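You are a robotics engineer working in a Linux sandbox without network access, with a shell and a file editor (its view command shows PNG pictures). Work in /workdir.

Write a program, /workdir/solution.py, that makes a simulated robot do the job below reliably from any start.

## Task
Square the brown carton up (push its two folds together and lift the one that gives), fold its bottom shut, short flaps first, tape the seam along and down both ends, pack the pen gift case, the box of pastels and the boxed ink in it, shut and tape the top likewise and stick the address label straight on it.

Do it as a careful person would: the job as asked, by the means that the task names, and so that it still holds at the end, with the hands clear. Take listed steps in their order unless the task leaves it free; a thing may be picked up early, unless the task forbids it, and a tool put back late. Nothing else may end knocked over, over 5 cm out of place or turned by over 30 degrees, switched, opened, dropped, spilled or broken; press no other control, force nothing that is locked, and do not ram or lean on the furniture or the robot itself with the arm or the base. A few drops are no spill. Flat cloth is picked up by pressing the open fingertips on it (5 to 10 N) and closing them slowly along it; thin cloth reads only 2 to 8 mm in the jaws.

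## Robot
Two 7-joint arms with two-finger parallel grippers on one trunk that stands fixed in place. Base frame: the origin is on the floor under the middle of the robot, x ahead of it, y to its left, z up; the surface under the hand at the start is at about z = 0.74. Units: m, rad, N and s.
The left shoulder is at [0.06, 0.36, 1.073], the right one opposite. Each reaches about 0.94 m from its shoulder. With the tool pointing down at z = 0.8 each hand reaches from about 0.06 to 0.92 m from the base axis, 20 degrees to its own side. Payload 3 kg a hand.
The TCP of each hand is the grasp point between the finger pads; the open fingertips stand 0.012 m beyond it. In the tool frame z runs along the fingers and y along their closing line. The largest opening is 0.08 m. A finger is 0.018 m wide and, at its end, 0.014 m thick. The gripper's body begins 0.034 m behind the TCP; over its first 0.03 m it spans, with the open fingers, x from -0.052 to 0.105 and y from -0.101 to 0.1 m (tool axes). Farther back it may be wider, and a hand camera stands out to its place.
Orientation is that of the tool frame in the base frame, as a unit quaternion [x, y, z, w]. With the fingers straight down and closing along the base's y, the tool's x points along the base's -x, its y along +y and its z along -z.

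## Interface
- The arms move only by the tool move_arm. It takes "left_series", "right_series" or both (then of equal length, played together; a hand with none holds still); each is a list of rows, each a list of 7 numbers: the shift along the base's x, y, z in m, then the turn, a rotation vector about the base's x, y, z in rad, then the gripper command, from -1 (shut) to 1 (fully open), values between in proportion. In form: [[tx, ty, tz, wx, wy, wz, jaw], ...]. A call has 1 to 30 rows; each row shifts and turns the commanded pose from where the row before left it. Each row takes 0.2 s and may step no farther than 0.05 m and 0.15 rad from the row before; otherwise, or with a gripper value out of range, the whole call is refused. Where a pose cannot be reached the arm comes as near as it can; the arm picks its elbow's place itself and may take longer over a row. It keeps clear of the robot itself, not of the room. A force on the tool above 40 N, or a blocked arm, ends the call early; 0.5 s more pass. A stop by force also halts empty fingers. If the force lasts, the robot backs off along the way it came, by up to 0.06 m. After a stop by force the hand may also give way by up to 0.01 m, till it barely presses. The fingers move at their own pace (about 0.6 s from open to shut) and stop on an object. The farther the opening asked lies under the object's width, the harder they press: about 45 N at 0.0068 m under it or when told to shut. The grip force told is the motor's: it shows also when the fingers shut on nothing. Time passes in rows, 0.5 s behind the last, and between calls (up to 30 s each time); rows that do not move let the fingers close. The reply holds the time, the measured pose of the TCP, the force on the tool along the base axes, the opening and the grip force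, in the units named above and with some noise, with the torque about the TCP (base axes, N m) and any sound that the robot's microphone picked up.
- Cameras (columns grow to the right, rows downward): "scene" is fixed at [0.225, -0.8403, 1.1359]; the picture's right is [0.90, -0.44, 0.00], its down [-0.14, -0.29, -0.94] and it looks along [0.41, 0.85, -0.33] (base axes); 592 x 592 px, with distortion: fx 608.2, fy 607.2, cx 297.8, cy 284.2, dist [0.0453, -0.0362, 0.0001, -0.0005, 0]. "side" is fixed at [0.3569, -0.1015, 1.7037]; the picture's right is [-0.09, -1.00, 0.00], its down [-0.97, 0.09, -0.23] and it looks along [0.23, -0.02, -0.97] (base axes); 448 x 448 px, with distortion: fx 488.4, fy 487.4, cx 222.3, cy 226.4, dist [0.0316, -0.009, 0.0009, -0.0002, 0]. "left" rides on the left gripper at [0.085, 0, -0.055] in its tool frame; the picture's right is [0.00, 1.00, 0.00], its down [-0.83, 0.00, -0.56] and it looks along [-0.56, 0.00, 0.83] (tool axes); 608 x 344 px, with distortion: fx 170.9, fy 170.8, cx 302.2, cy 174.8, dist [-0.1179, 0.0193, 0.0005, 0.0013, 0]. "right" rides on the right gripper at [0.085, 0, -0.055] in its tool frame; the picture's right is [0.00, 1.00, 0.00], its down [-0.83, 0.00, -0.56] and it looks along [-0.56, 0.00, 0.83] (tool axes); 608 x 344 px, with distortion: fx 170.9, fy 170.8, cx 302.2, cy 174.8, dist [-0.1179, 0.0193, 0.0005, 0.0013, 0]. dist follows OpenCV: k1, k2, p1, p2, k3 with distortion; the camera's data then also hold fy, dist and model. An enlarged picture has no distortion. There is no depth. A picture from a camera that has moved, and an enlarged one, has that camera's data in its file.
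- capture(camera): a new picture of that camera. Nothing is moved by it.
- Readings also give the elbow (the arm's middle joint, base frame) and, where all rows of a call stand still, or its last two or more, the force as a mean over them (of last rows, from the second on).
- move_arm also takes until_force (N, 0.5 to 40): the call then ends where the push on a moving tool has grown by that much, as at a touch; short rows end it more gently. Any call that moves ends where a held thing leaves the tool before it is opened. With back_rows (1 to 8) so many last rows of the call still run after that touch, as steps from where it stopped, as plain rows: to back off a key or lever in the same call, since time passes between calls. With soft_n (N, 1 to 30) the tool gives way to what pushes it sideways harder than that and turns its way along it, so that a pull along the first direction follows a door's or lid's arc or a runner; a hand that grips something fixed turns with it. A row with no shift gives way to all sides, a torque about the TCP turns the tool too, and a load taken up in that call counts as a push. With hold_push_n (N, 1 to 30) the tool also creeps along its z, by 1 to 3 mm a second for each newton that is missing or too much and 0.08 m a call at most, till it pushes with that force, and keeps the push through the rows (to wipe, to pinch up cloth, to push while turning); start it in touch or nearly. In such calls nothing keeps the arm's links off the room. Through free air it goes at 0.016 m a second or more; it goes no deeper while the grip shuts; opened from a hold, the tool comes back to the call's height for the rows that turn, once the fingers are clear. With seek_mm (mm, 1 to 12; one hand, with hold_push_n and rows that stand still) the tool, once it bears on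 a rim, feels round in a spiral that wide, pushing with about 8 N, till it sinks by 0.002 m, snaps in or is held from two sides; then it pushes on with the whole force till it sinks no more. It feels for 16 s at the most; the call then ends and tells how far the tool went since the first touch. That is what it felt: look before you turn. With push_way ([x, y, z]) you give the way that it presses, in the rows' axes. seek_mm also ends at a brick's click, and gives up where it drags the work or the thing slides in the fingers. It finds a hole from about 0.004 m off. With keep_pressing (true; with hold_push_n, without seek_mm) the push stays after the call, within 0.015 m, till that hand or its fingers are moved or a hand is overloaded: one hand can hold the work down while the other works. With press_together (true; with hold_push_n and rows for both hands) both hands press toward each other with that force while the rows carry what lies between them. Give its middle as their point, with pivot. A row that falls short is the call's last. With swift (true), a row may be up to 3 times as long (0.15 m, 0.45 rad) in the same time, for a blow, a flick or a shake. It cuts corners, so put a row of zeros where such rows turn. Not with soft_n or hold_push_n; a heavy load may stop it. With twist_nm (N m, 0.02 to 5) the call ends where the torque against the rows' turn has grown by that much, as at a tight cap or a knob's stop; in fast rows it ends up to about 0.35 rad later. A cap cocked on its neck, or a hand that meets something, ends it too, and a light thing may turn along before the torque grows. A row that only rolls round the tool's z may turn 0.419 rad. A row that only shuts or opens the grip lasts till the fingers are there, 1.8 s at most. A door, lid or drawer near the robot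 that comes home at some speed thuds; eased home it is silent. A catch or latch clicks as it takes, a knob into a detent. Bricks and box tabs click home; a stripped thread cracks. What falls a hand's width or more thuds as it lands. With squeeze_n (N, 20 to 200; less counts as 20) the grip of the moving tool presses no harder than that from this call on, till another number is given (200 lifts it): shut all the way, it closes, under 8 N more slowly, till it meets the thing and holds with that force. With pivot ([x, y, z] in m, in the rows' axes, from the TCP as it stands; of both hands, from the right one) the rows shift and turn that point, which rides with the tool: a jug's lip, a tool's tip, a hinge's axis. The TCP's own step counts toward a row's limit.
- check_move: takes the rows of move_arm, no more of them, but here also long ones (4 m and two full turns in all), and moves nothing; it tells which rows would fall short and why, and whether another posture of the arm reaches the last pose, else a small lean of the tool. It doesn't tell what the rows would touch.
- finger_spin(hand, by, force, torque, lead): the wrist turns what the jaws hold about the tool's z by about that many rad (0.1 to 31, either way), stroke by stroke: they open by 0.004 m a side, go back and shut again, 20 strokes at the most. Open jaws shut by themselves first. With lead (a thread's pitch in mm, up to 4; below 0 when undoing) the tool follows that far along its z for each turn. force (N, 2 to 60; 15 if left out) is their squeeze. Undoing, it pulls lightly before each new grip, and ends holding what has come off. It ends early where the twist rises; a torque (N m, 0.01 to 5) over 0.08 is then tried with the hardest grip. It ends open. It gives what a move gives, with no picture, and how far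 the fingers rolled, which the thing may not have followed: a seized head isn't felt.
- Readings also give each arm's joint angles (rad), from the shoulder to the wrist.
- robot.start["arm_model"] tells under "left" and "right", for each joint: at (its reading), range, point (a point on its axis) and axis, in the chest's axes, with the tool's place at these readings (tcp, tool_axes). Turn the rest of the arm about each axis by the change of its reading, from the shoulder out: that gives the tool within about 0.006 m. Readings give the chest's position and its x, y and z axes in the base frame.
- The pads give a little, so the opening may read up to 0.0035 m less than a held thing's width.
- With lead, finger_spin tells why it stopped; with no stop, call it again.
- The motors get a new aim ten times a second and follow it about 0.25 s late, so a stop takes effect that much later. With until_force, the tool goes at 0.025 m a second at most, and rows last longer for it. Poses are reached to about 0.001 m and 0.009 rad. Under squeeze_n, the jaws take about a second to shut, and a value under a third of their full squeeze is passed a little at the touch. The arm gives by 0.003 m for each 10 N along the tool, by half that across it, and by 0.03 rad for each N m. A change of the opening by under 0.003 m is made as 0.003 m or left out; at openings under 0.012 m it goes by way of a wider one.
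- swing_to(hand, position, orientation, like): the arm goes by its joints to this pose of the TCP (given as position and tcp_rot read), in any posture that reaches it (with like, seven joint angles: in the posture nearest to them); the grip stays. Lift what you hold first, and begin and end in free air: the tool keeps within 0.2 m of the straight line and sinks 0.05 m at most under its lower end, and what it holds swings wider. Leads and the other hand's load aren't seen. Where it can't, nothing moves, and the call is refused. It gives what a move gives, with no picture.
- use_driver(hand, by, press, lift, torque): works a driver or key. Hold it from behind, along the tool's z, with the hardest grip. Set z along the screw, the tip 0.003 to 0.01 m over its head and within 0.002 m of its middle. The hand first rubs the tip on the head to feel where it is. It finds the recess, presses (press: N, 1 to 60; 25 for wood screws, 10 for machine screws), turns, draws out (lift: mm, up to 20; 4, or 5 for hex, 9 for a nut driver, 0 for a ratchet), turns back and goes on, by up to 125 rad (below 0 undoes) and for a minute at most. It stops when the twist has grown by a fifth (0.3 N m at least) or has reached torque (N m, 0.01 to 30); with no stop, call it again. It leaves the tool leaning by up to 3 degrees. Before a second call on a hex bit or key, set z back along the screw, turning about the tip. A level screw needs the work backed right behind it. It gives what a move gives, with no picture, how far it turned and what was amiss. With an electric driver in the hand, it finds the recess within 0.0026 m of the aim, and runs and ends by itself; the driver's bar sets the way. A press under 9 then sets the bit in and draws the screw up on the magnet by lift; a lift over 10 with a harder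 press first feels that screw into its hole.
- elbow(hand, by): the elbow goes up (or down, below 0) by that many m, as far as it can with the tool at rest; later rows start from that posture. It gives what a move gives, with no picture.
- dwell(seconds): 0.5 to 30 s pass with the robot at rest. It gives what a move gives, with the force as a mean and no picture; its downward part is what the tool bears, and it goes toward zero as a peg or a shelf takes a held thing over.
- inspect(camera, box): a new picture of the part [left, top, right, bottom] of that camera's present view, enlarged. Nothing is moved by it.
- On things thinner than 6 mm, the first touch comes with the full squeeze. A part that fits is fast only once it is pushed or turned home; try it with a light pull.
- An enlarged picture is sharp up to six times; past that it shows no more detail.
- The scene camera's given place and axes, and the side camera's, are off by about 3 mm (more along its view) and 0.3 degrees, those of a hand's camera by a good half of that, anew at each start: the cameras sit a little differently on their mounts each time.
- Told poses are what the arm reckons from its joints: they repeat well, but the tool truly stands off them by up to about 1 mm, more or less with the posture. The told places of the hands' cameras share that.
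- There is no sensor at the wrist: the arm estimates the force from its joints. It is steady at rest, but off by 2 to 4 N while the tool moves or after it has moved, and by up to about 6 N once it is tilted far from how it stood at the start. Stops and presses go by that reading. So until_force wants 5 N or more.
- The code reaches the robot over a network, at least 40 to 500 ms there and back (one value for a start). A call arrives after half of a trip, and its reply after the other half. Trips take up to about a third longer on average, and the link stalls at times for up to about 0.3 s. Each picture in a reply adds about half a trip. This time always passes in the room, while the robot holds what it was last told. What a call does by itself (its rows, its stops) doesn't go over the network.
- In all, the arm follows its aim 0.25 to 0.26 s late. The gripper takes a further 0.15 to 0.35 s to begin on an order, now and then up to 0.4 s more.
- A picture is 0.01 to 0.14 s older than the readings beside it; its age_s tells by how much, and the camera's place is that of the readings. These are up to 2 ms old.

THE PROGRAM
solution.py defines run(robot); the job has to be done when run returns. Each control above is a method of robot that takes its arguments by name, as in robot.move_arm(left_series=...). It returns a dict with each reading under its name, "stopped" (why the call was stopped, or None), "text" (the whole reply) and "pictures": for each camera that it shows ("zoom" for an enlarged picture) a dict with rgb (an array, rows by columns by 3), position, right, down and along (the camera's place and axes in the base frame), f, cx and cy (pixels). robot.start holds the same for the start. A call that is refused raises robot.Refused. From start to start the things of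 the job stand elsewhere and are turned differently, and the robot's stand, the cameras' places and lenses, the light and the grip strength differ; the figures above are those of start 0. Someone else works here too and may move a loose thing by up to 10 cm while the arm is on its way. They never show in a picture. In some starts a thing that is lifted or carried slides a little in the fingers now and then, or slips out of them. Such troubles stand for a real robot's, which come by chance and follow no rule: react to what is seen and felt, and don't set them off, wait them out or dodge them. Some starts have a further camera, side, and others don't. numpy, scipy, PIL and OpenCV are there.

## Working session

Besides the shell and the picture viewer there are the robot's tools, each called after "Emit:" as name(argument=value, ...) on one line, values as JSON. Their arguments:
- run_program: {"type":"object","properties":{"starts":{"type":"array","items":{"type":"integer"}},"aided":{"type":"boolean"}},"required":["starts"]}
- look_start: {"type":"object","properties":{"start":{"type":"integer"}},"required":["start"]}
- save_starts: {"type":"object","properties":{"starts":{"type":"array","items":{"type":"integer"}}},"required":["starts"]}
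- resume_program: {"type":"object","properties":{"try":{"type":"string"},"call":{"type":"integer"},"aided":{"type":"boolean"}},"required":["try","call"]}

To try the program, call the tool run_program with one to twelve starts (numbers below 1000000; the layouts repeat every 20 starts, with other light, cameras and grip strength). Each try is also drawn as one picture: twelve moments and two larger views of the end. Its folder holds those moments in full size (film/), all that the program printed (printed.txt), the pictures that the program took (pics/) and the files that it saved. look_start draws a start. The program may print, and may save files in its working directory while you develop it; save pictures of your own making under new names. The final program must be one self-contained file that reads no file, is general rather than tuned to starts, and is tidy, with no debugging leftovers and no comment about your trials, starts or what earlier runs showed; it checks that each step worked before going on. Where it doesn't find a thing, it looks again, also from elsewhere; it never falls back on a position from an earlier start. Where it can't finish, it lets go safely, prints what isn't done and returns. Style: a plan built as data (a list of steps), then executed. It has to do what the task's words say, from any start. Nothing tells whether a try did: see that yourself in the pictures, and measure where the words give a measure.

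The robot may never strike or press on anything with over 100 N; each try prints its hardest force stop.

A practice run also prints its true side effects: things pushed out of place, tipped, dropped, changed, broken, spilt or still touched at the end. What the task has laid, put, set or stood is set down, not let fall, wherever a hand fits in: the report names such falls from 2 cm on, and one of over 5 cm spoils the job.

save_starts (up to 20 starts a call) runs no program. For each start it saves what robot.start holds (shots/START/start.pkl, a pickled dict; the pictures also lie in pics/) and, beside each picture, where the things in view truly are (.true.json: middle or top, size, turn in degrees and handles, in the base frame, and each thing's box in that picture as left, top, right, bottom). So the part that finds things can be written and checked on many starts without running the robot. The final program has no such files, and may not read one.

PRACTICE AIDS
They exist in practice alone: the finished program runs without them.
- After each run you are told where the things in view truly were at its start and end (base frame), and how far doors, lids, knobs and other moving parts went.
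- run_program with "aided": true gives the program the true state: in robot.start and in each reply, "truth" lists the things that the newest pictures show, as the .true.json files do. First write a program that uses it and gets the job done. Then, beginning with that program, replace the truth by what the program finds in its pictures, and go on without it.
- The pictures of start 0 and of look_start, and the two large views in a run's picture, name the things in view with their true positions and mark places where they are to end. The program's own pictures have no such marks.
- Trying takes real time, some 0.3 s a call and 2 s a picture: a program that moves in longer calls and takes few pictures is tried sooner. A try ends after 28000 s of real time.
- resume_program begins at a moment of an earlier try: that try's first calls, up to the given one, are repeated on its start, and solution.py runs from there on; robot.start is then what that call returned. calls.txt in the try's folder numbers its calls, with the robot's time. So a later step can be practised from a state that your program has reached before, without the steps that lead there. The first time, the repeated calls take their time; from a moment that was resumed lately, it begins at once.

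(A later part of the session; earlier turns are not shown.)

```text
truly, at the start (base frame, m): pen gift case middle [0.316, 0.003, 0.753], turned 113.0 degrees; brown carton inside top [0.473, -0.204, 0.813], turned -117.0 degrees; box of pastels middle [0.434, 0.07, 0.752], turned 14.0 degrees; boxed ink middle [0.429, -0.049, 0.766], turned -176.0 degrees; address label middle [0.599, 0.057, 0.815], turned -82.0 degrees; brown carton back top flap middle [0.521, -0.386, 0.751], turned to 0.0 degrees (shut 90.0, open 0.0); brown carton back wall middle [0.446, -0.348, 0.751], turned to 178.0 degrees (shut 90.0, open 0.0); blue tape gun middle [0.474, -0.591, 0.769], turned 12.0 degrees; brown carton back bottom flap middle [0.372, -0.309, 0.751], turned to 0.0 degrees (shut 90.0, open 0.0); brown carton front top flap middle [0.585, -0.262, 0.742], turned to 0.0 degrees (shut 90.0, open 0.0); brown carton left top flap middle [0.597, -0.229, 0.748], turned to 0.0 degrees (shut 90.0, open 0.0); brown carton left wall middle [0.526, -0.192, 0.748], turned to 2.0 degrees (shut 90.0, open 0.0); brown carton front bottom flap middle [0.436, -0.185, 0.742], turned to 0.0 degrees (shut 90.0, open 0.0); label feeder middle [0.625, 0.061, 0.777], turned -82.0 degrees; brown carton left bottom flap middle [0.455, -0.155, 0.748], turned to 0.0 degrees (shut 90.0, open 0.0); carton leaflet middle [0.818, -0.315, 0.873], turned -91.0 degrees
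truly, at the end (base frame, m): brown carton middle [0.444, -0.213, 0.79], turned 36.0 degrees; pen gift case middle [0.501, -0.299, 0.76], turned -132.0 degrees; brown carton inside top [0.487, -0.271, 0.748], turned 36.0 degrees; box of pastels middle [0.456, -0.272, 0.758], turned 49.0 degrees; boxed ink middle [0.481, -0.257, 0.798], turned -144.0 degrees; address label middle [0.481, -0.252, 0.84], turned -54.0 degrees; blue tape gun middle [0.479, -0.592, 0.769], turned 13.0 degrees; brown carton left top flap middle [0.43, -0.313, 0.834], turned to 90.0 degrees (shut 90.0, open 0.0); brown carton back top flap middle [0.509, -0.3, 0.838], turned to 90.3 degrees (shut 90.0, open 0.0); brown carton left wall middle [0.401, -0.334, 0.79], turned to 89.4 degrees (shut 90.0, open 0.0); brown carton back wall middle [0.53, -0.328, 0.79], turned to 90.6 degrees (shut 90.0, open 0.0); brown carton front top flap middle [0.465, -0.242, 0.838], turned to 90.3 degrees (shut 90.0, open 0.0); label feeder middle [0.625, 0.061, 0.777], turned -82.0 degrees; brown carton left bottom flap middle [0.43, -0.313, 0.745], turned to 89.7 degrees (shut 90.0, open 0.0); brown carton right top flap middle [0.545, -0.229, 0.834], turned to 90.0 degrees (shut 90.0, open 0.0); brown carton back bottom flap middle [0.509, -0.3, 0.742], turned to 90.0 degrees (shut 90.0, open 0.0)
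truly, parts that move: brown carton back top flap turns from 90 (shut) to 0 (open) degrees: 0 at the start, -137.1 to 90.4 on the way, 90.3 at the end; brown carton back wall turns from 90 (shut) to 0 (open) degrees: 178 at the start, 45 to 178 on the way, 90.6 at the end; brown carton back bottom flap turns from 90 (shut) to 0 (open) degrees: 0 at the start, -0.4 to 90.4 on the way, 90 at the end; brown carton front top flap turns from 90 (shut) to 0 (open) degrees: 0 at the start, -137.4 to 90.3 on the way, 90.3 at the end; brown carton left top flap turns from 90 (shut) to 0 (open) degrees: 0 at the start, 0 to 146.6 on the way, 90 at the end; brown carton left wall turns from 90 (shut) to 0 (open) degrees: 2 at the start, 2 to 135 on the way, 89.4 at the end; brown carton front bottom flap turns from 90 (shut) to 0 (open) degrees: 0 at the start, 0 to 90.4 on the way, 90 at the end; brown carton left bottom flap turns from 90 (shut) to 0 (open) degrees: 0 at the start, 0 to 160 on the way, 89.7 at the end
legs [[57], [61]]
legs [[], []]
Done.

start 178: the program ran to its end; ended at 1214 s after 532 calls; force stops 0; side effects: none; picture: runs/145_start178/film.png
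truly, at the start (base frame, m): brown carton middle [0.47, -0.25, 0.742], turned -70.0 degrees; pen gift case middle [0.425, -0.03, 0.753], turned 113.0 degrees; brown carton inside top [0.431, -0.265, 0.813], turned -70.0 degrees; box of pastels middle [0.526, 0.071, 0.752], turned -79.0 degrees; boxed ink middle [0.629, -0.166, 0.766], turned -23.0 degrees; address label middle [0.615, 0.013, 0.815], turned -94.0 degrees; label feeder middle [0.641, 0.012, 0.777], turned -94.0 degrees; brown carton back bottom flap middle [0.44, -0.411, 0.751], turned to 0.0 degrees (shut 90.0, open 0.0); brown carton right bottom flap middle [0.456, -0.442, 0.744], turned to -0.0 degrees (shut 90.0, open 0.0); brown carton back wall middle [0.519, -0.382, 0.751], turned to 178.0 degrees (shut 90.0, open 0.0); brown carton right wall middle [0.531, -0.415, 0.744], turned to 2.0 degrees (shut 90.0, open 0.0); brown carton front bottom flap middle [0.392, -0.28, 0.742], turned to 0.0 degrees (shut 90.0, open 0.0); brown carton left bottom flap middle [0.383, -0.245, 0.748], turned to 0.0 degrees (shut 90.0, open 0.0); brown carton left top flap middle [0.533, -0.19, 0.748], turned to 0.0 degrees (shut 90.0, open 0.0); brown carton back top flap middle [0.597, -0.353, 0.751], turned to 0.0 degrees (shut 90.0, open 0.0); brown carton left wall middle [0.458, -0.217, 0.748], turned to 2.0 degrees (shut 90.0, open 0.0)
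truly, at the end (base frame, m): brown carton middle [0.447, -0.226, 0.79], turned 33.0 degrees; pen gift case middle [0.491, -0.32, 0.76], turned 45.0 degrees; brown carton inside top [0.486, -0.286, 0.748], turned 33.0 degrees; box of pastels middle [0.452, -0.283, 0.759], turned 46.0 degrees; boxed ink middle [0.48, -0.271, 0.798], turned 34.0 degrees; address label middle [0.475, -0.264, 0.84], turned -56.0 degrees; brown carton left top flap middle [0.428, -0.324, 0.834], turned to 90.0 degrees (shut 90.0, open 0.0); brown carton back top flap middle [0.508, -0.315, 0.838], turned to 90.3 degrees (shut 90.0, open 0.0); brown carton left wall middle [0.398, -0.344, 0.79], turned to 89.0 degrees (shut 90.0, open 0.0); blue tape gun middle [0.599, -0.619, 0.769], turned 15.0 degrees; brown carton back wall middle [0.528, -0.345, 0.79], turned to 91.0 degrees (shut 90.0, open 0.0); brown carton front top flap middle [0.466, -0.256, 0.838], turned to 90.3 degrees (shut 90.0, open 0.0); brown carton left bottom flap middle [0.428, -0.324, 0.745], turned to 89.7 degrees (shut 90.0, open 0.0); brown carton right top flap middle [0.547, -0.246, 0.834], turned to 90.0 degrees (shut 90.0, open 0.0); brown carton back bottom flap middle [0.508, -0.315, 0.742], turned to 90.0 degrees (shut 90.0, open 0.0); label feeder middle [0.641, 0.012, 0.777], turned -94.0 degrees
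truly, parts that move: brown carton back bottom flap turns from 90 (shut) to 0 (open) degrees: 0 at the start, -0.2 to 90.4 on the way, 90 at the end; brown carton right bottom flap turns from 90 (shut) to 0 (open) degrees: -0 at the start, -0 to 163.9 on the way, 89.7 at the end; brown carton back wall turns from 90 (shut) to 0 (open) degrees: 178 at the start, 45 to 178 on the way, 91 at the end; brown carton right wall turns from 90 (shut) to 0 (open) degrees: 2 at the start, 2 to 135 on the way, 89 at the end; brown carton front bottom flap turns from 90 (shut) to 0 (open) degrees: 0 at the start, 0 to 90.4 on the way, 90 at the end; brown carton left bottom flap turns from 90 (shut) to 0 (open) degrees: 0 at the start, 0 to 158.8 on the way, 89.7 at the end; brown carton left top flap turns from 90 (shut) to 0 (open) degrees: 0 at the start, -2.7 to 147.7 on the way, 90 at the end; brown carton back top flap turns from 90 (shut) to 0 (open) degrees: 0 at the start, -136.2 to 90.4 on the way, 90.3 at the end
legs [[62], [60]]
legs [[], []]
Done.

start 180: the program ran to its end; ended at 1055 s after 509 calls; force stops 0; side effects: none; picture: runs/145_start180/film.png
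truly, at the start (base frame, m): brown carton middle [0.562, -0.177, 0.742], turned -53.0 degrees; pen gift case middle [0.47, 0.077, 0.753], turned -84.0 degrees; brown carton inside top [0.528, -0.202, 0.813], turned -53.0 degrees; box of pastels middle [0.593, 0.124, 0.752], turned 54.0 degrees; boxed ink middle [0.618, 0.002, 0.766], turned -173.0 degrees; address label middle [0.707, 0.024, 0.815], turned -85.0 degrees; brown carton back bottom flap middle [0.578, -0.339, 0.751], turned to 0.0 degrees (shut 90.0, open 0.0); brown carton back wall middle [0.645, -0.289, 0.751], turned to 178.0 degrees (shut 90.0, open 0.0); brown carton right bottom flap middle [0.602, -0.365, 0.744], turned to -0.0 degrees (shut 90.0, open 0.0); brown carton right wall middle [0.667, -0.318, 0.744], turned to 2.0 degrees (shut 90.0, open 0.0); brown carton back top flap middle [0.713, -0.239, 0.751], turned to 0.0 degrees (shut 90.0, open 0.0); brown carton front bottom flap middle [0.495, -0.227, 0.742], turned to 0.0 degrees (shut 90.0, open 0.0); brown carton left bottom flap middle [0.477, -0.197, 0.748], turned to 0.0 degrees (shut 90.0, open 0.0); brown carton left wall middle [0.541, -0.149, 0.748], turned to 2.0 degrees (shut 90.0, open 0.0); brown carton front top flap middle [0.629, -0.127, 0.742], turned to 0.0 degrees (shut 90.0, open 0.0); brown carton left top flap middle [0.605, -0.101, 0.748], turned to 0.0 degrees (shut 90.0, open 0.0)
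truly, at the end (base frame, m): brown carton middle [0.487, -0.17, 0.79], turned 35.0 degrees; pen gift case middle [0.544, -0.254, 0.76], turned 46.0 degrees; brown carton inside top [0.527, -0.229, 0.748], turned 35.0 degrees; box of pastels middle [0.493, -0.229, 0.759], turned 43.0 degrees; boxed ink middle [0.52, -0.215, 0.798], turned -146.0 degrees; address label middle [0.517, -0.207, 0.84], turned -55.0 degrees; brown carton left top flap middle [0.469, -0.27, 0.834], turned to 90.0 degrees (shut 90.0, open 0.0); brown carton left wall middle [0.44, -0.29, 0.79], turned to 89.8 degrees (shut 90.0, open 0.0); brown carton back top flap middle [0.548, -0.259, 0.838], turned to 90.3 degrees (shut 90.0, open 0.0); brown carton back wall middle [0.569, -0.288, 0.79], turned to 90.2 degrees (shut 90.0, open 0.0); blue tape gun middle [0.695, -0.56, 0.769], turned 3.0 degrees; brown carton front top flap middle [0.507, -0.199, 0.838], turned to 90.3 degrees (shut 90.0, open 0.0); brown carton left bottom flap middle [0.469, -0.27, 0.745], turned to 89.7 degrees (shut 90.0, open 0.0)
truly, parts that move: brown carton back bottom flap turns from 90 (shut) to 0 (open) degrees: 0 at the start, 0 to 90.4 on the way, 90 at the end; brown carton back wall turns from 90 (shut) to 0 (open) degrees: 178 at the start, 45 to 178 on the way, 90.2 at the end; brown carton right bottom flap turns from 90 (shut) to 0 (open) degrees: -0 at the start, -0 to 165 on the way, 89.7 at the end; brown carton right wall turns from 90 (shut) to 0 (open) degrees: 2 at the start, 2 to 135 on the way, 89.8 at the end; brown carton back top flap turns from 90 (shut) to 0 (open) degrees: 0 at the start, -134.8 to 90.3 on the way, 90.3 at the end; brown carton front bottom flap turns from 90 (shut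) to 0 (open) degrees: 0 at the start, 0 to 90.4 on the way, 90 at the end; brown carton left bottom flap turns from 90 (shut) to 0 (open) degrees: 0 at the start, 0 to 155.3 on the way, 89.7 at the end; brown carton left wall turns from 90 (shut) to 0 (open) degrees: 2 at the start, 2 to 135 on the way, 89.8 at the end
legs [[63], [60]]
legs [[], []]
Done.

start 183: the program ran to its end; ended at 1073 s after 527 calls; force stops 0; side effects: none; picture: runs/145_start183/film.png
truly, at the start (base frame, m): brown carton middle [0.556, -0.183, 0.742], turned -110.0 degrees; pen gift case middle [0.381, 0.051, 0.753], turned -110.0 degrees; brown carton inside top [0.516, -0.169, 0.813], turned -110.0 degrees; box of pastels middle [0.541, 0.152, 0.752], turned 157.0 degrees; boxed ink middle [0.476, 0.026, 0.766], turned 99.0 degrees; address label middle [0.605, 0.022, 0.815], turned -84.0 degrees; label feeder middle [0.631, 0.024, 0.777], turned -84.0 degrees; brown carton back wall middle [0.508, -0.315, 0.751], turned to 178.0 degrees (shut 90.0, open 0.0); brown carton back bottom flap middle [0.429, -0.286, 0.751], turned to 0.0 degrees (shut 90.0, open 0.0); brown carton right bottom flap middle [0.421, -0.32, 0.744], turned to -0.0 degrees (shut 90.0, open 0.0); brown carton back top flap middle [0.586, -0.344, 0.751], turned to 0.0 degrees (shut 90.0, open 0.0); brown carton front bottom flap middle [0.477, -0.155, 0.742], turned to 0.0 degrees (shut 90.0, open 0.0); brown carton left wall middle [0.568, -0.151, 0.748], turned to 2.0 degrees (shut 90.0, open 0.0); brown carton left bottom flap middle [0.493, -0.123, 0.748], turned to 0.0 degrees (shut 90.0, open 0.0); brown carton front top flap middle [0.635, -0.212, 0.742], turned to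 0.0 degrees (shut 90.0, open 0.0); brown carton left top flap middle [0.643, -0.178, 0.748], turned to 0.0 degrees (shut 90.0, open 0.0)
truly, at the end (base frame, m): brown carton middle [0.435, -0.189, 0.79], turned 37.0 degrees; pen gift case middle [0.488, -0.278, 0.76], turned 48.0 degrees; brown carton inside top [0.477, -0.246, 0.748], turned 37.0 degrees; box of pastels middle [0.447, -0.242, 0.758], turned -129.0 degrees; boxed ink middle [0.47, -0.231, 0.798], turned 126.0 degrees; address label middle [0.468, -0.225, 0.84], turned -53.0 degrees; brown carton left top flap middle [0.421, -0.287, 0.834], turned to 90.0 degrees (shut 90.0, open 0.0); brown carton left wall middle [0.393, -0.309, 0.79], turned to 88.3 degrees (shut 90.0, open 0.0); brown carton back top flap middle [0.502, -0.273, 0.838], turned to 90.3 degrees (shut 90.0, open 0.0); blue tape gun middle [0.635, -0.558, 0.769], turned 11.0 degrees; brown carton back wall middle [0.524, -0.302, 0.79], turned to 91.7 degrees (shut 90.0, open 0.0); brown carton front top flap middle [0.456, -0.217, 0.838], turned to 90.3 degrees (shut 90.0, open 0.0); brown carton left bottom flap middle [0.421, -0.287, 0.745], turned to 89.7 degrees (shut 90.0, open 0.0); label feeder middle [0.631, 0.024, 0.777], turned -84.0 degrees; brown carton right top flap middle [0.537, -0.203, 0.834], turned to 90.0 degrees (shut 90.0, open 0.0)
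truly, parts that move: brown carton back wall turns from 90 (shut) to 0 (open) degrees: 178 at the start, 45 to 178 on the way, 91.7 at the end; brown carton back bottom flap turns from 90 (shut) to 0 (open) degrees: 0 at the start, -0.3 to 90.3 on the way, 90 at the end; brown carton right bottom flap turns from 90 (shut) to 0 (open) degrees: -0 at the start, -0 to 162.3 on the way, 89.7 at the end; brown carton back top flap turns from 90 (shut) to 0 (open) degrees: 0 at the start, -134.6 to 90.3 on the way, 90.3 at the end; brown carton front bottom flap turns from 90 (shut) to 0 (open) degrees: 0 at the start, 0 to 90.4 on the way, 90 at the end; brown carton left wall turns from 90 (shut) to 0 (open) degrees: 2 at the start, 2 to 135 on the way, 88.3 at the end; brown carton left bottom flap turns from 90 (shut) to 0 (open) degrees: 0 at the start, 0 to 159.8 on the way, 89.7 at the end; brown carton front top flap turns from 90 (shut) to 0 (open) degrees: 0 at the start, -136.2 to 90.3 on the way, 90.3 at the end
legs [[62], [57]]
legs [[], []]
Done.

start 194: the program ran to its end; ended at 1113 s after 524 calls; force stops 0; side effects: none; picture: runs/145_start194/film.png
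truly, at the start (base frame, m): brown carton middle [0.601, -0.124, 0.742], turned -120.0 degrees; pen gift case middle [0.475, 0.101, 0.753], turned -102.0 degrees; brown carton inside top [0.564, -0.103, 0.813], turned -120.0 degrees; box of pastels middle [0.612, 0.072, 0.752], turned -55.0 degrees; boxed ink middle [0.759, -0.057, 0.766], turned -30.0 degrees; address label middle [0.738, 0.1, 0.815], turned -85.0 degrees; label feeder middle [0.763, 0.102, 0.777], turned -85.0 degrees; brown carton back top flap middle [0.604, -0.287, 0.751], turned to 0.0 degrees (shut 90.0, open 0.0); brown carton back wall middle [0.531, -0.246, 0.751], turned to 178.0 degrees (shut 90.0, open 0.0); brown carton back bottom flap middle [0.458, -0.204, 0.751], turned to 0.0 degrees (shut 90.0, open 0.0); brown carton right bottom flap middle [0.444, -0.237, 0.744], turned to -0.0 degrees (shut 90.0, open 0.0); blue tape gun middle [0.654, -0.514, 0.769], turned 18.0 degrees; brown carton front top flap middle [0.673, -0.166, 0.742], turned to 0.0 degrees (shut 90.0, open 0.0); brown carton left top flap middle [0.688, -0.133, 0.748], turned to 0.0 degrees (shut 90.0, open 0.0); brown carton left wall middle [0.618, -0.094, 0.748], turned to 2.0 degrees (shut 90.0, open 0.0); brown carton front bottom flap middle [0.528, -0.083, 0.742], turned to 0.0 degrees (shut 90.0, open 0.0)
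truly, at the end (base frame, m): brown carton middle [0.481, -0.152, 0.79], turned 34.0 degrees; pen gift case middle [0.531, -0.243, 0.76], turned 45.0 degrees; brown carton inside top [0.522, -0.212, 0.748], turned 34.0 degrees; box of pastels middle [0.493, -0.205, 0.758], turned 46.0 degrees; boxed ink middle [0.515, -0.196, 0.798], turned 124.0 degrees; address label middle [0.517, -0.183, 0.84], turned -56.0 degrees; brown carton left top flap middle [0.464, -0.25, 0.834], turned to 90.0 degrees (shut 90.0, open 0.0); brown carton left wall middle [0.435, -0.271, 0.79], turned to 88.3 degrees (shut 90.0, open 0.0); blue tape gun middle [0.661, -0.511, 0.769], turned 18.0 degrees; brown carton back top flap middle [0.545, -0.24, 0.838], turned to 90.3 degrees (shut 90.0, open 0.0); brown carton back wall middle [0.565, -0.269, 0.79], turned to 91.7 degrees (shut 90.0, open 0.0)
truly, parts that move: brown carton back top flap turns from 90 (shut) to 0 (open) degrees: 0 at the start, -134.8 to 90.4 on the way, 90.3 at the end; brown carton back wall turns from 90 (shut) to 0 (open) degrees: 178 at the start, 45 to 178 on the way, 91.7 at the end; brown carton back bottom flap turns from 90 (shut) to 0 (open) degrees: 0 at the start, -0.3 to 90.4 on the way, 90 at the end; brown carton right bottom flap turns from 90 (shut) to 0 (open) degrees: -0 at the start, -0 to 161.6 on the way, 89.7 at the end; brown carton front top flap turns from 90 (shut) to 0 (open) degrees: 0 at the start, -137.8 to 90.3 on the way, 90.3 at the end; brown carton left top flap turns from 90 (shut) to 0 (open) degrees: 0 at the start, -0.8 to 144.2 on the way, 90 at the end; brown carton left wall turns from 90 (shut) to 0 (open) degrees: 2 at the start, 2 to 135 on the way, 88.3 at the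 end; brown carton front bottom flap turns from 90 (shut) to 0 (open) degrees: 0 at the start, 0 to 90.3 on the way, 90 at the end
tape the bottom: stopped in row 14 (right hand): the held thing left the tool; the commanded pose is now th
legs [[61], [60]]
legs [[], []]
Done.

start 196: the program ran to its end; ended at 1154 s after 559 calls; force stops 0; side effects: none; picture: runs/145_start196/film.png
truly, at the start (base frame, m): brown carton middle [0.59, -0.17, 0.742], turned -90.0 degrees; pen gift case middle [0.5, 0.075, 0.753], turned -93.0 degrees; brown carton inside top [0.548, -0.17, 0.813], turned -90.0 degrees; box of pastels middle [0.595, 0.125, 0.752], turned -86.0 degrees; boxed ink middle [0.63, 0.029, 0.766], turned 76.0 degrees; address label middle [0.71, 0.1, 0.815], turned -90.0 degrees; brown carton back bottom flap middle [0.506, -0.31, 0.751], turned to 0.0 degrees (shut 90.0, open 0.0); brown carton front bottom flap middle [0.506, -0.17, 0.742], turned to 0.0 degrees (shut 90.0, open 0.0); brown carton left bottom flap middle [0.51, -0.135, 0.748], turned to 0.0 degrees (shut 90.0, open 0.0); brown carton right bottom flap middle [0.51, -0.345, 0.744], turned to -0.0 degrees (shut 90.0, open 0.0); brown carton back wall middle [0.59, -0.31, 0.751], turned to 178.0 degrees (shut 90.0, open 0.0); brown carton left wall middle [0.59, -0.135, 0.748], turned to 2.0 degrees (shut 90.0, open 0.0); label feeder middle [0.736, 0.1, 0.777], turned -90.0 degrees; brown carton right wall middle [0.59, -0.345, 0.744], turned to 2.0 degrees (shut 90.0, open 0.0); brown carton back top flap middle [0.674, -0.31, 0.751], turned to 0.0 degrees (shut 90.0, open 0.0); brown carton front top flap middle [0.674, -0.17, 0.742], turned to 0.0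 degrees (shut 90.0, open 0.0)
truly, at the end (base frame, m): brown carton middle [0.484, -0.15, 0.79], turned 35.0 degrees; pen gift case middle [0.533, -0.243, 0.76], turned 47.0 degrees; box of pastels middle [0.495, -0.207, 0.758], turned 45.0 degrees; boxed ink middle [0.516, -0.196, 0.798], turned -146.0 degrees; address label middle [0.514, -0.189, 0.84], turned -55.0 degrees; blue tape gun middle [0.632, -0.559, 0.769], turned 10.0 degrees; brown carton left top flap middle [0.466, -0.249, 0.834], turned to 90.4 degrees (shut 90.0, open 0.0); brown carton left wall middle [0.437, -0.269, 0.79], turned to 89.7 degrees (shut 90.0, open 0.0); brown carton back top flap middle [0.545, -0.238, 0.838], turned to 90.4 degrees (shut 90.0, open 0.0); brown carton back wall middle [0.566, -0.268, 0.79], turned to 90.3 degrees (shut 90.0, open 0.0)
truly, parts that move: brown carton back bottom flap turns from 90 (shut) to 0 (open) degrees: 0 at the start, -0.2 to 90.3 on the way, 90 at the end; brown carton front bottom flap turns from 90 (shut) to 0 (open) degrees: 0 at the start, 0 to 90.3 on the way, 90 at the end; brown carton left bottom flap turns from 90 (shut) to 0 (open) degrees: 0 at the start, 0 to 156.8 on the way, 89.7 at the end; brown carton right bottom flap turns from 90 (shut) to 0 (open) degrees: -0 at the start, -0 to 162.6 on the way, 89.7 at the end; brown carton back wall turns from 90 (shut) to 0 (open) degrees: 178 at the start, 45 to 178 on the way, 90.3 at the end; brown carton left wall turns from 90 (shut) to 0 (open) degrees: 2 at the start, 2 to 135 on the way, 89.7 at the end; brown carton right wall turns from 90 (shut) to 0 (open) degrees: 2 at the start, 2 to 135 on the way, 89.7 at the end; brown carton back top flap turns from 90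 (shut) to 0 (open) degrees: 0 at the start, -134 to 90.4 on the way, 90.4 at the end
make room: left hand out of reach, approached as far as the arm can: row 5 (row 5: joint 5, 6 at its 
back off: left hand out of reach, approached as far as the arm can: row 1 (row 1: joint 5, 6 at its 
make room: the fingers shut on nothing
legs [[58], [58]]
legs [[], []]
Done.
```

```bash
cd /workdir && python dev/lg.py 145_start196 -e | sed -n 9,32p | cut -c1-230; python dev/lg.py 145_start194 | grep -B4 -A16 "left the tool;" | grep -v "rise:" | cut -c1-170; python dev/lg.py 145_start164 -e | sed -n '/step (17/,$p' | grep "observe\|step" | cut -c1-120; python dev/tp.py 145_start164 145_start165 145_start166 145_start168 145_start169 145_start173 145_start177 145_start178 145_start180 145_start183 145_start194 145_start196
```

```text
   18 squaring_spot  (.528,-.059,-90)
   18 clearing  [('tape gun', '(.541,-.594,10.3)', '(.701,-.634,10.3)', 'right', True), ('pastels', '(.596,.124,94.0)', '(.596,.124,144.0)', 'left', True), ('ink', '(.633,.029,172.0)', '(.613,.029,172.0)', 'left', True)]
   21 hover tape gun (.543,-.594,10.2)
   30 find tape gun ((.700,-.635,10.1),None)
   33 hover pastels (.595,.122,94.3)
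## 40 [80] trouble ('make room', 'left hand out of reach, approached as far as the arm can: row 5 (row 5: joint 5, 6 at its end (1 is at the shoulder); short by 0.024 m and 0.0 rad)')
## 43 [82] trouble ('back off', 'left hand out of reach, approached as far as the arm can: row 1 (row 1: joint 5, 6 at its end (1 is at the shoulder); short by 0.007 m and 0.0 rad)')
   47 find pen case ((.501,.075,86.6),(.155,.042,.026))
   49 find pastels ((.596,.124,145.2),(.092,.052,.024))
   51 find ink ((.632,.030,173.7),(.048,.048,.052))
   53 find tape gun ((.700,-.635,10.3),None)
   53 working_spot  (.528,-.209,215)
   53 squaring_spot  (.543,-.059,-90)
   53 clearing  [('pen case', '(.501,.075,86.6)', '(.501,.115,86.6)', 'left', True), ('ink', '(.632,.030,173.7)', '(.632,.030,123.7)', 'left', True)]
   56 hover pen case (.500,.074,87.3)
   65 find pen case ((.502,.116,86.3),(.155,.042,.026))
   68 hover ink (.629,.027,166.6)
## 71 [135] trouble ('make room', 'the fingers shut on nothing')
   77 find pen case ((.502,.115,86.2),(.155,.042,.026))
   79 find pastels ((.596,.124,145.2),(.092,.052,.024))
   81 find ink ((.633,-.022,165.0),(.048,.048,.052))
   83 find tape gun ((.700,-.635,10.3),None)
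   83 working_spot  (.528,-.209,215)
   83 squaring_spot  (.528,-.104,-90)
222 [462] withdraw:1421<lay |L 426,-30,1080 F-1,0,1
223 [466] withdraw:1424<lay |R 622,-285,1187 F0,3,-3 o22.0/22
224 [472] lay_gun_down:1725<tape |R 452,-535,1080 F0,2,-4 o22.0/22
225 [475] lay_gun_down:1726<tape |R 635,-598,926 F0,0,0 o0.0/16 STOP row 14 (right hand): the held thing left the heard thud
## 225 [475] trouble ('tape the bottom', 'stopped in row 14 (right hand): the held thing left the tool; the commanded pose is now the measured one')
227 [477] back_off:1902 |R 635,-598,926 F1,0,0
228 [479] back_off:1904 |L 425,-30,1121 F-1,-1,0 |R 626,-602,964 F1,2,-1
230 [483] swing_arm:602<unwind swing_to |L 480,-50,1080 F0,0,1
232 [488] travel:579<observe |L 522,-46,1110 F-1,0,0 |R 522,-367,1109 F1,1,2
   234 observe True (.521,-.206,213.5) (88.2,(85.0,85.8))
235 [493] travel:579<look_from |L 634,-129,1080 F-1,0,0 |R 409,-279,1082 F1,1,-1
236 [495] look_from:824<is_taped |L 634,-131,989 F1,0,2 |R 409,-280,989 F2,1,0
   238 is_taped  True
240 [498] travel:579<look_from |L 634,-131,1080 F0,-1,1 |R 408,-279,1080 F0,3,0
241 [499] look_from:824<ends |L 634,-131,967 F0,0,1 |R 408,-280,968 F1,1,-2
## 243 [499] step (8, 'tip the carton on its end')
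245 [505] travel:579<observe |L 521,-46,1110 F0,0,2 |R 521,-366,1110 F0,2,0
## 370 [925] step (17, 'tape the top')
   370 observe True (.470,-.305,209.6) (91.1,(89.9,90.3))
   370 observe True (.469,-.305,209.1) (90.6,(38.2,37.7))
   456 observe True (.472,-.306,208.6) (91.5,(88.4,88.5))
## 465 [1131] step (18, 'put the gun back')
## 468 [1141] step (19, 'make room for the labelling')
   472 observe True (.471,-.306,208.6) (91.5,(88.4,88.1))
## 480 [1173] step (20, 'stick the label on')
   484 observe True (.488,-.298,207.2) (91.4,(88.7,87.9))
## 509 [1242] step (21, 'press the label down')
## 525 [1270] step (22, 'take the hands away')
## 527 [1278] step (23, 'end')
19 145_start168 7   +6  +6  +0  +0
20 145_start168 17   +4  +3  -1  -1
22 145_start194 7   +1  +1  +5  +5
22 145_start194 17   +0  +0  +3  +3
24 145_start178 7   +3  +3  +0  -1
24 145_start165 7   +3  +2  -1  -2
24 145_start165 17   +1  +1  -1  -2
25 145_start178 17   +0  +1  +0  +0
25 145_start177 7   +2  +2  +2  +2
25 145_start177 17   +1  +1  +2  +2
25 145_start180 7   +4  +4  +0  +0
26 145_start166 17   +0  +0  +3  +3
26 145_start164 17   +0  +0  +1  +1
26 145_start166 7   +1  +1  +3  +3
26 145_start164 7   +2  +2  +0  +0
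26 145_start180 17   +2  +2  +0  +0
27 145_start169 7   +3  +4  +2  +1
27 145_start169 17   +0  +1  +1  +2
30 145_start173 7   +5  +4  -1  -1
30 145_start173 17   +2  +2  +0  +0
30 145_start183 17   +0  +0  +1  +1
31 145_start183 7   +0  +0  +2  +3
31 145_start196 7   +2  +2  +1  +1
31 145_start196 17   +2  +2  +3  +3
```

View /workdir/tmp/v.png

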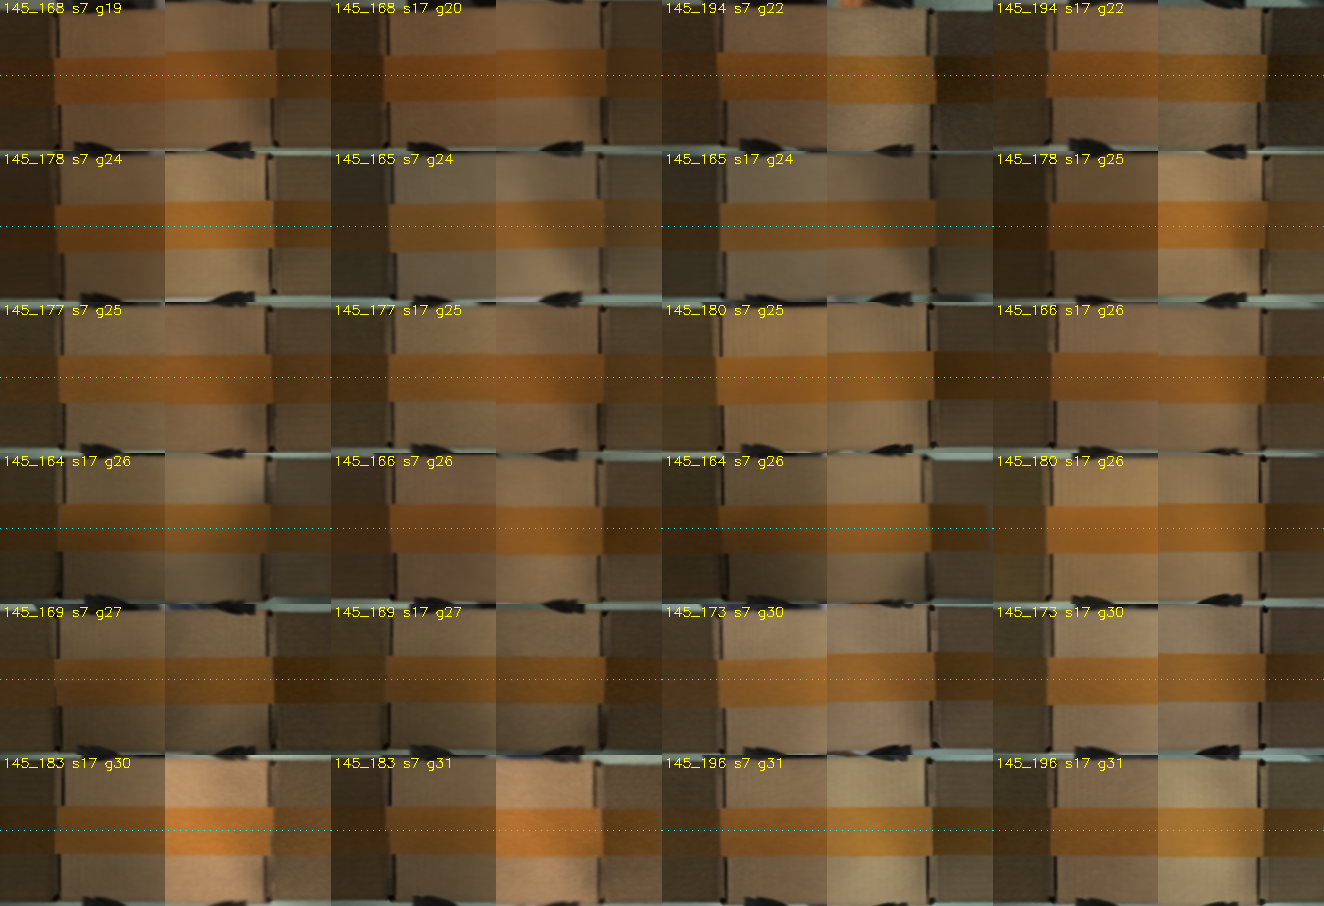

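```bash
cd /workdir && diff -r src tmp/src_ctx17 && echo same; dev/go plain; wc solution.py; head -60 solution.py; grep -n "open(\|pickle\|import " solution.py
```

```text
same
  1985  11708 100222 solution.py
"""Square up a flat carton, fold and tape its bottom, pack it, tape its top and label it.

The job is a list of steps (PLAN, at the end of this file). Each step looks with the hand
cameras, fits a model of the thing to its outline, moves, and checks what came of it.
Lengths are in metres and angles in degrees unless a name says otherwise.
"""
import re
from collections import namedtuple
from itertools import permutations, product

import cv2
import numpy as np
from scipy.spatial.transform import Rotation

# ---------------------------------------------------------------- sizes

TABLE = 0.74                                # height of the table top
BOARD = 0.0032                              # thickness of the card
LENGTH, WIDTH, FLAP = 0.21, 0.14, 0.07      # of the carton, inside
HALF_L, HALF_W = LENGTH / 2 + BOARD, WIDTH / 2 + BOARD
LONG_HINGE, SHORT_HINGE = 0.048, 0.0445     # from the carton's middle to the flaps' creases
SHUT_END, OPEN_END = LONG_HINGE + BOARD / 2, LONG_HINGE + FLAP
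FLAT_HALF = (LENGTH + WIDTH) / 2
GOODS = {"pen case": (0.155, 0.042, 0.026), "pastels": (0.092, 0.052, 0.024), "ink": (0.048, 0.048, 0.052)}
FEEDER = (0.118, 0.12, 0.075)
LABEL = (0.114, 0.076)
LEAFLET = (0.193, 0.42, 0.265)              # it leans back from its foot
FLAT, CARTON, GUN = "flat carton", "carton", "tape gun"
HANDS = ("left", "right")
SHOULDER = {"left": np.array([0.06, 0.36, 1.073]), "right": np.array([0.06, -0.36, 1.073])}
SHOULDER_RADIUS, COLUMN_RADIUS = 0.13, 0.072  # of a shoulder's housing, and of the column under it
WRIST_RADIUS = 0.077
UPPER_ARM, FOREARM, FOREARM_CRANK = 0.327, 0.393, 12
X, Y, Z = np.eye(3)


class Trouble(Exception):
    """A step did not do what it should."""


class OutOfReach(Trouble):
    """An arm has stopped short of its pose."""


def require(holds, trouble):
    if not holds:
        raise Trouble(trouble)


# ---------------------------------------------------------------- geometry

Pose = namedtuple("Pose", "p R width", defaults=(None, None))  # of a hand; None keeps the value


def vec(*values):
    return np.array(values, float)


def cos(angle):
    return np.cos(np.radians(angle))
7:import re
8:from collections import namedtuple
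9:from itertools import permutations, product
11:import cv2
12:import numpy as np
13:from scipy.spatial.transform import Rotation
```

Emit:
run_program(starts=[181,182,187,190,191,192,195,199,186,197,214,216])

```text
start 181: the program ran to its end; ended at 1156 s after 533 calls; force stops 0; side effects: none; picture: runs/146_start181/film.png
truly, at the start (base frame, m): brown carton middle [0.506, -0.248, 0.742], turned -97.0 degrees; pen gift case middle [0.371, 0.056, 0.753], turned 68.0 degrees; brown carton inside top [0.464, -0.243, 0.813], turned -97.0 degrees; box of pastels middle [0.488, -0.074, 0.752], turned 26.0 degrees; boxed ink middle [0.612, -0.114, 0.766], turned 92.0 degrees; address label middle [0.552, 0.049, 0.815], turned -82.0 degrees; label feeder middle [0.577, 0.053, 0.777], turned -82.0 degrees; brown carton right wall middle [0.484, -0.422, 0.744], turned to 2.0 degrees (shut 90.0, open 0.0); brown carton back wall middle [0.489, -0.387, 0.751], turned to 178.0 degrees (shut 90.0, open 0.0); brown carton right top flap middle [0.564, -0.431, 0.744], turned to -0.0 degrees (shut 90.0, open 0.0); brown carton back top flap middle [0.572, -0.397, 0.751], turned to 0.0 degrees (shut 90.0, open 0.0); blue tape gun middle [0.542, -0.615, 0.769], turned 4.0 degrees; brown carton right bottom flap middle [0.405, -0.412, 0.744], turned to -0.0 degrees (shut 90.0, open 0.0); brown carton back bottom flap middle [0.405, -0.376, 0.751], turned to 0.0 degrees (shut 90.0, open 0.0); brown carton left bottom flap middle [0.431, -0.203, 0.748], turned to 0.0 degrees (shut 90.0, open 0.0); brown carton left wall middle [0.51, -0.213, 0.748], turned to 2.0 degrees (shut 90.0, open 0.0)
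truly, at the end (base frame, m): brown carton middle [0.437, -0.191, 0.79], turned 39.0 degrees; pen gift case middle [0.492, -0.28, 0.76], turned -129.0 degrees; brown carton inside top [0.483, -0.246, 0.748], turned 39.0 degrees; box of pastels middle [0.45, -0.248, 0.758], turned 50.0 degrees; boxed ink middle [0.474, -0.232, 0.798], turned 38.0 degrees; address label middle [0.471, -0.225, 0.84], turned -50.0 degrees; blue tape gun middle [0.544, -0.615, 0.769], turned 6.0 degrees; brown carton left top flap middle [0.428, -0.291, 0.834], turned to 90.8 degrees (shut 90.0, open 0.0); brown carton left wall middle [0.401, -0.314, 0.79], turned to 89.5 degrees (shut 90.0, open 0.0); brown carton back top flap middle [0.506, -0.274, 0.838], turned to 90.4 degrees (shut 90.0, open 0.0); label feeder middle [0.577, 0.053, 0.777], turned -82.0 degrees; brown carton back wall middle [0.529, -0.301, 0.79], turned to 90.5 degrees (shut 90.0, open 0.0); brown carton front top flap middle [0.46, -0.218, 0.838], turned to 90.4 degrees (shut 90.0, open 0.0); brown carton left bottom flap middle [0.428, -0.291, 0.745], turned to 89.7 degrees (shut 90.0, open 0.0)
truly, parts that move: brown carton right wall turns from 90 (shut) to 0 (open) degrees: 2 at the start, 2 to 135 on the way, 89.5 at the end; brown carton back wall turns from 90 (shut) to 0 (open) degrees: 178 at the start, 45 to 178 on the way, 90.5 at the end; brown carton right top flap turns from 90 (shut) to 0 (open) degrees: -0 at the start, -0 to 146.7 on the way, 90.8 at the end; brown carton back top flap turns from 90 (shut) to 0 (open) degrees: 0 at the start, -135.2 to 90.4 on the way, 90.4 at the end; brown carton right bottom flap turns from 90 (shut) to 0 (open) degrees: -0 at the start, -0 to 166.3 on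 the way, 89.7 at the end; brown carton back bottom flap turns from 90 (shut) to 0 (open) degrees: 0 at the start, -0.1 to 90.4 on the way, 90 at the end; brown carton left bottom flap turns from 90 (shut) to 0 (open) degrees: 0 at the start, 0 to 154.5 on the way, 89.7 at the end; brown carton left wall turns from 90 (shut) to 0 (open) degrees: 2 at the start, 2 to 135 on the way, 89.5 at the end
pack the ink: stopped in row 16 (left hand): the held thing left the tool; the commanded pose is now the measured one
Done.

start 182: the program ran to its end; ended at 1116 s after 516 calls; force stops 0; side effects: none; picture: runs/146_start182/film.png
truly, at the start (base frame, m): brown carton middle [0.499, -0.164, 0.742], turned -10.0 degrees; pen gift case middle [0.446, 0.208, 0.753], turned -87.0 degrees; brown carton inside top [0.491, -0.206, 0.813], turned -10.0 degrees; box of pastels middle [0.551, 0.183, 0.752], turned -108.0 degrees; boxed ink middle [0.595, 0.032, 0.766], turned 36.0 degrees; address label middle [0.723, 0.154, 0.815], turned -76.0 degrees; brown carton back bottom flap middle [0.621, -0.271, 0.751], turned to 0.0 degrees (shut 90.0, open 0.0); blue tape gun middle [0.59, -0.397, 0.769], turned -3.0 degrees; brown carton front bottom flap middle [0.484, -0.247, 0.742], turned to 0.0 degrees (shut 90.0, open 0.0); brown carton left bottom flap middle [0.45, -0.237, 0.748], turned to 0.0 degrees (shut 90.0, open 0.0); brown carton back wall middle [0.636, -0.189, 0.751], turned to 178.0 degrees (shut 90.0, open 0.0); brown carton left wall middle [0.464, -0.158, 0.748], turned to 2.0 degrees (shut 90.0, open 0.0); brown carton back top flap middle [0.651, -0.106, 0.751], turned to 0.0 degrees (shut 90.0, open 0.0); label feeder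 middle [0.748, 0.161, 0.777], turned -76.0 degrees; brown carton front top flap middle [0.513, -0.082, 0.742], turned to 0.0 degrees (shut 90.0, open 0.0); brown carton left top flap middle [0.478, -0.079, 0.748], turned to 0.0 degrees (shut 90.0, open 0.0)
truly, at the end (base frame, m): brown carton middle [0.464, -0.117, 0.79], turned 40.0 degrees; pen gift case middle [0.531, -0.192, 0.76], turned 52.0 degrees; brown carton inside top [0.51, -0.172, 0.748], turned 40.0 degrees; box of pastels middle [0.477, -0.175, 0.758], turned -127.0 degrees; boxed ink middle [0.505, -0.156, 0.798], turned 131.0 degrees; address label middle [0.504, -0.155, 0.84], turned -49.0 degrees; blue tape gun middle [0.6, -0.397, 0.769], turned -2.0 degrees; brown carton left top flap middle [0.456, -0.218, 0.834], turned to 90.0 degrees (shut 90.0, open 0.0); brown carton left wall middle [0.429, -0.241, 0.79], turned to 89.7 degrees (shut 90.0, open 0.0); brown carton back top flap middle [0.534, -0.199, 0.838], turned to 90.3 degrees (shut 90.0, open 0.0)
truly, parts that move: brown carton back bottom flap turns from 90 (shut) to 0 (open) degrees: 0 at the start, -0.2 to 90.4 on the way, 90 at the end; brown carton front bottom flap turns from 90 (shut) to 0 (open) degrees: 0 at the start, 0 to 90.4 on the way, 90 at the end; brown carton left bottom flap turns from 90 (shut) to 0 (open) degrees: 0 at the start, 0 to 155.7 on the way, 89.7 at the end; brown carton back wall turns from 90 (shut) to 0 (open) degrees: 178 at the start, 45 to 178 on the way, 90.3 at the end; brown carton left wall turns from 90 (shut) to 0 (open) degrees: 2 at the start, 2 to 135 on the way, 89.7 at the end; brown carton back top flap turns from 90 (shut) to 0 (open) degrees: 0 at the start, -135.7 to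 90.3 on the way, 90.3 at the end; brown carton front top flap turns from 90 (shut) to 0 (open) degrees: 0 at the start, -137.7 to 90.3 on the way, 90.3 at the end; brown carton left top flap turns from 90 (shut) to 0 (open) degrees: 0 at the start, -1.5 to 147.1 on the way, 90 at the end
pack the pen case: something is in the hand's way
Done.

start 187: the program ran to its end; ended at 924 s after 467 calls; force stops 2, the hardest at 47 N; side effects: none; picture: runs/146_start187/film.png
truly, at the start (base frame, m): brown carton middle [0.44, -0.12, 0.742], turned -90.0 degrees; pen gift case middle [0.35, 0.125, 0.753], turned -93.0 degrees; brown carton inside top [0.398, -0.12, 0.813], turned -90.0 degrees; box of pastels middle [0.454, 0.168, 0.752], turned -32.0 degrees; boxed ink middle [0.462, 0.046, 0.766], turned -64.0 degrees; address label middle [0.56, 0.15, 0.815], turned -90.0 degrees; brown carton back top flap middle [0.524, -0.26, 0.751], turned to 0.0 degrees (shut 90.0, open 0.0); label feeder middle [0.586, 0.15, 0.777], turned -90.0 degrees; brown carton back wall middle [0.44, -0.26, 0.751], turned to 178.0 degrees (shut 90.0, open 0.0); brown carton right top flap middle [0.52, -0.295, 0.744], turned to -0.0 degrees (shut 90.0, open 0.0); brown carton right wall middle [0.44, -0.295, 0.744], turned to 2.0 degrees (shut 90.0, open 0.0); brown carton back bottom flap middle [0.356, -0.26, 0.751], turned to 0.0 degrees (shut 90.0, open 0.0); brown carton front top flap middle [0.524, -0.12, 0.742], turned to 0.0 degrees (shut 90.0, open 0.0); brown carton right bottom flap middle [0.36, -0.295, 0.744], turned to -0.0 degrees (shut 90.0, open 0.0); brown carton left top flap middle [0.52, -0.085, 0.748], turned to 0.0 degrees (shut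 90.0, open 0.0); brown carton left wall middle [0.44, -0.085, 0.748], turned to 2.0 degrees (shut 90.0, open 0.0)
truly, at the end (base frame, m): brown carton middle [0.414, -0.187, 0.79], turned 39.0 degrees; pen gift case middle [0.47, -0.276, 0.76], turned 51.0 degrees; box of pastels middle [0.428, -0.242, 0.758], turned 54.0 degrees; boxed ink middle [0.455, -0.226, 0.798], turned -51.0 degrees; address label middle [0.56, 0.15, 0.815], turned -90.0 degrees; blue tape gun middle [0.562, -0.615, 0.767], turned 49.0 degrees; brown carton back top flap middle [0.493, -0.281, 0.867], turned to 35.6 degrees (shut 90.0, open 0.0); label feeder middle [0.586, 0.15, 0.777], turned -90.0 degrees; brown carton left top flap middle [0.405, -0.287, 0.836], turned to 87.7 degrees (shut 90.0, open 0.0); brown carton left wall middle [0.378, -0.31, 0.79], turned to 89.2 degrees (shut 90.0, open 0.0); brown carton back wall middle [0.506, -0.297, 0.79], turned to 90.8 degrees (shut 90.0, open 0.0); brown carton front top flap middle [0.427, -0.203, 0.867], turned to 35.2 degrees (shut 90.0, open 0.0); green picture leaf middle [0.635, -0.722, 0.756], turned 0.0 degrees; brown carton left bottom flap middle [0.405, -0.287, 0.746], turned to 89.8 degrees (shut 90.0, open 0.0); brown carton right top flap middle [0.515, -0.197, 0.835], turned to 87.9 degrees (shut 90.0, open 0.0)
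truly, parts that move: brown carton back top flap turns from 90 (shut) to 0 (open) degrees: 0 at the start, -135.2 to 90.3 on the way, 35.6 at the end; brown carton back wall turns from 90 (shut) to 0 (open) degrees: 178 at the start, 45 to 178 on the way, 90.8 at the end; brown carton right top flap turns from 90 (shut) to 0 (open) degrees: -0 at the start, -0 to 145.5 on the way, 87.9 at the end; brown carton right wall turns from 90 (shut) to 0 (open) degrees: 2 at the start, 2 to 135 on the way, 89.2 at the end; brown carton back bottom flap turns from 90 (shut) to 0 (open) degrees: 0 at the start, -0.3 to 90.4 on the way, 90.1 at the end; brown carton front top flap turns from 90 (shut) to 0 (open) degrees: 0 at the start, -136.3 to 90.3 on the way, 35.2 at the end; brown carton right bottom flap turns from 90 (shut) to 0 (open) degrees: -0 at the start, -0 to 160.5 on the way, 89.8 at the end; brown carton left top flap turns from 90 (shut) to 0 (open) degrees: 0 at the start, -0.6 to 145.1 on the way, 87.7 at the end
tape the bottom: stopped in row 9 (right hand): the held thing left the tool; the commanded pose is now the measured one
set it upright: stopped in row 2 (right hand): the force on the tool passed its limit at 47 N (the readings are from after the stop); the commanded pose is now the measured one
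tape the top: the tape gun is not to be seen
tape the top: the tape gun is not to be seen
tape the top: the tape gun is not to be seen
tape the top: the tape gun is not to be seen
tape the top: the tape gun is not to be seen
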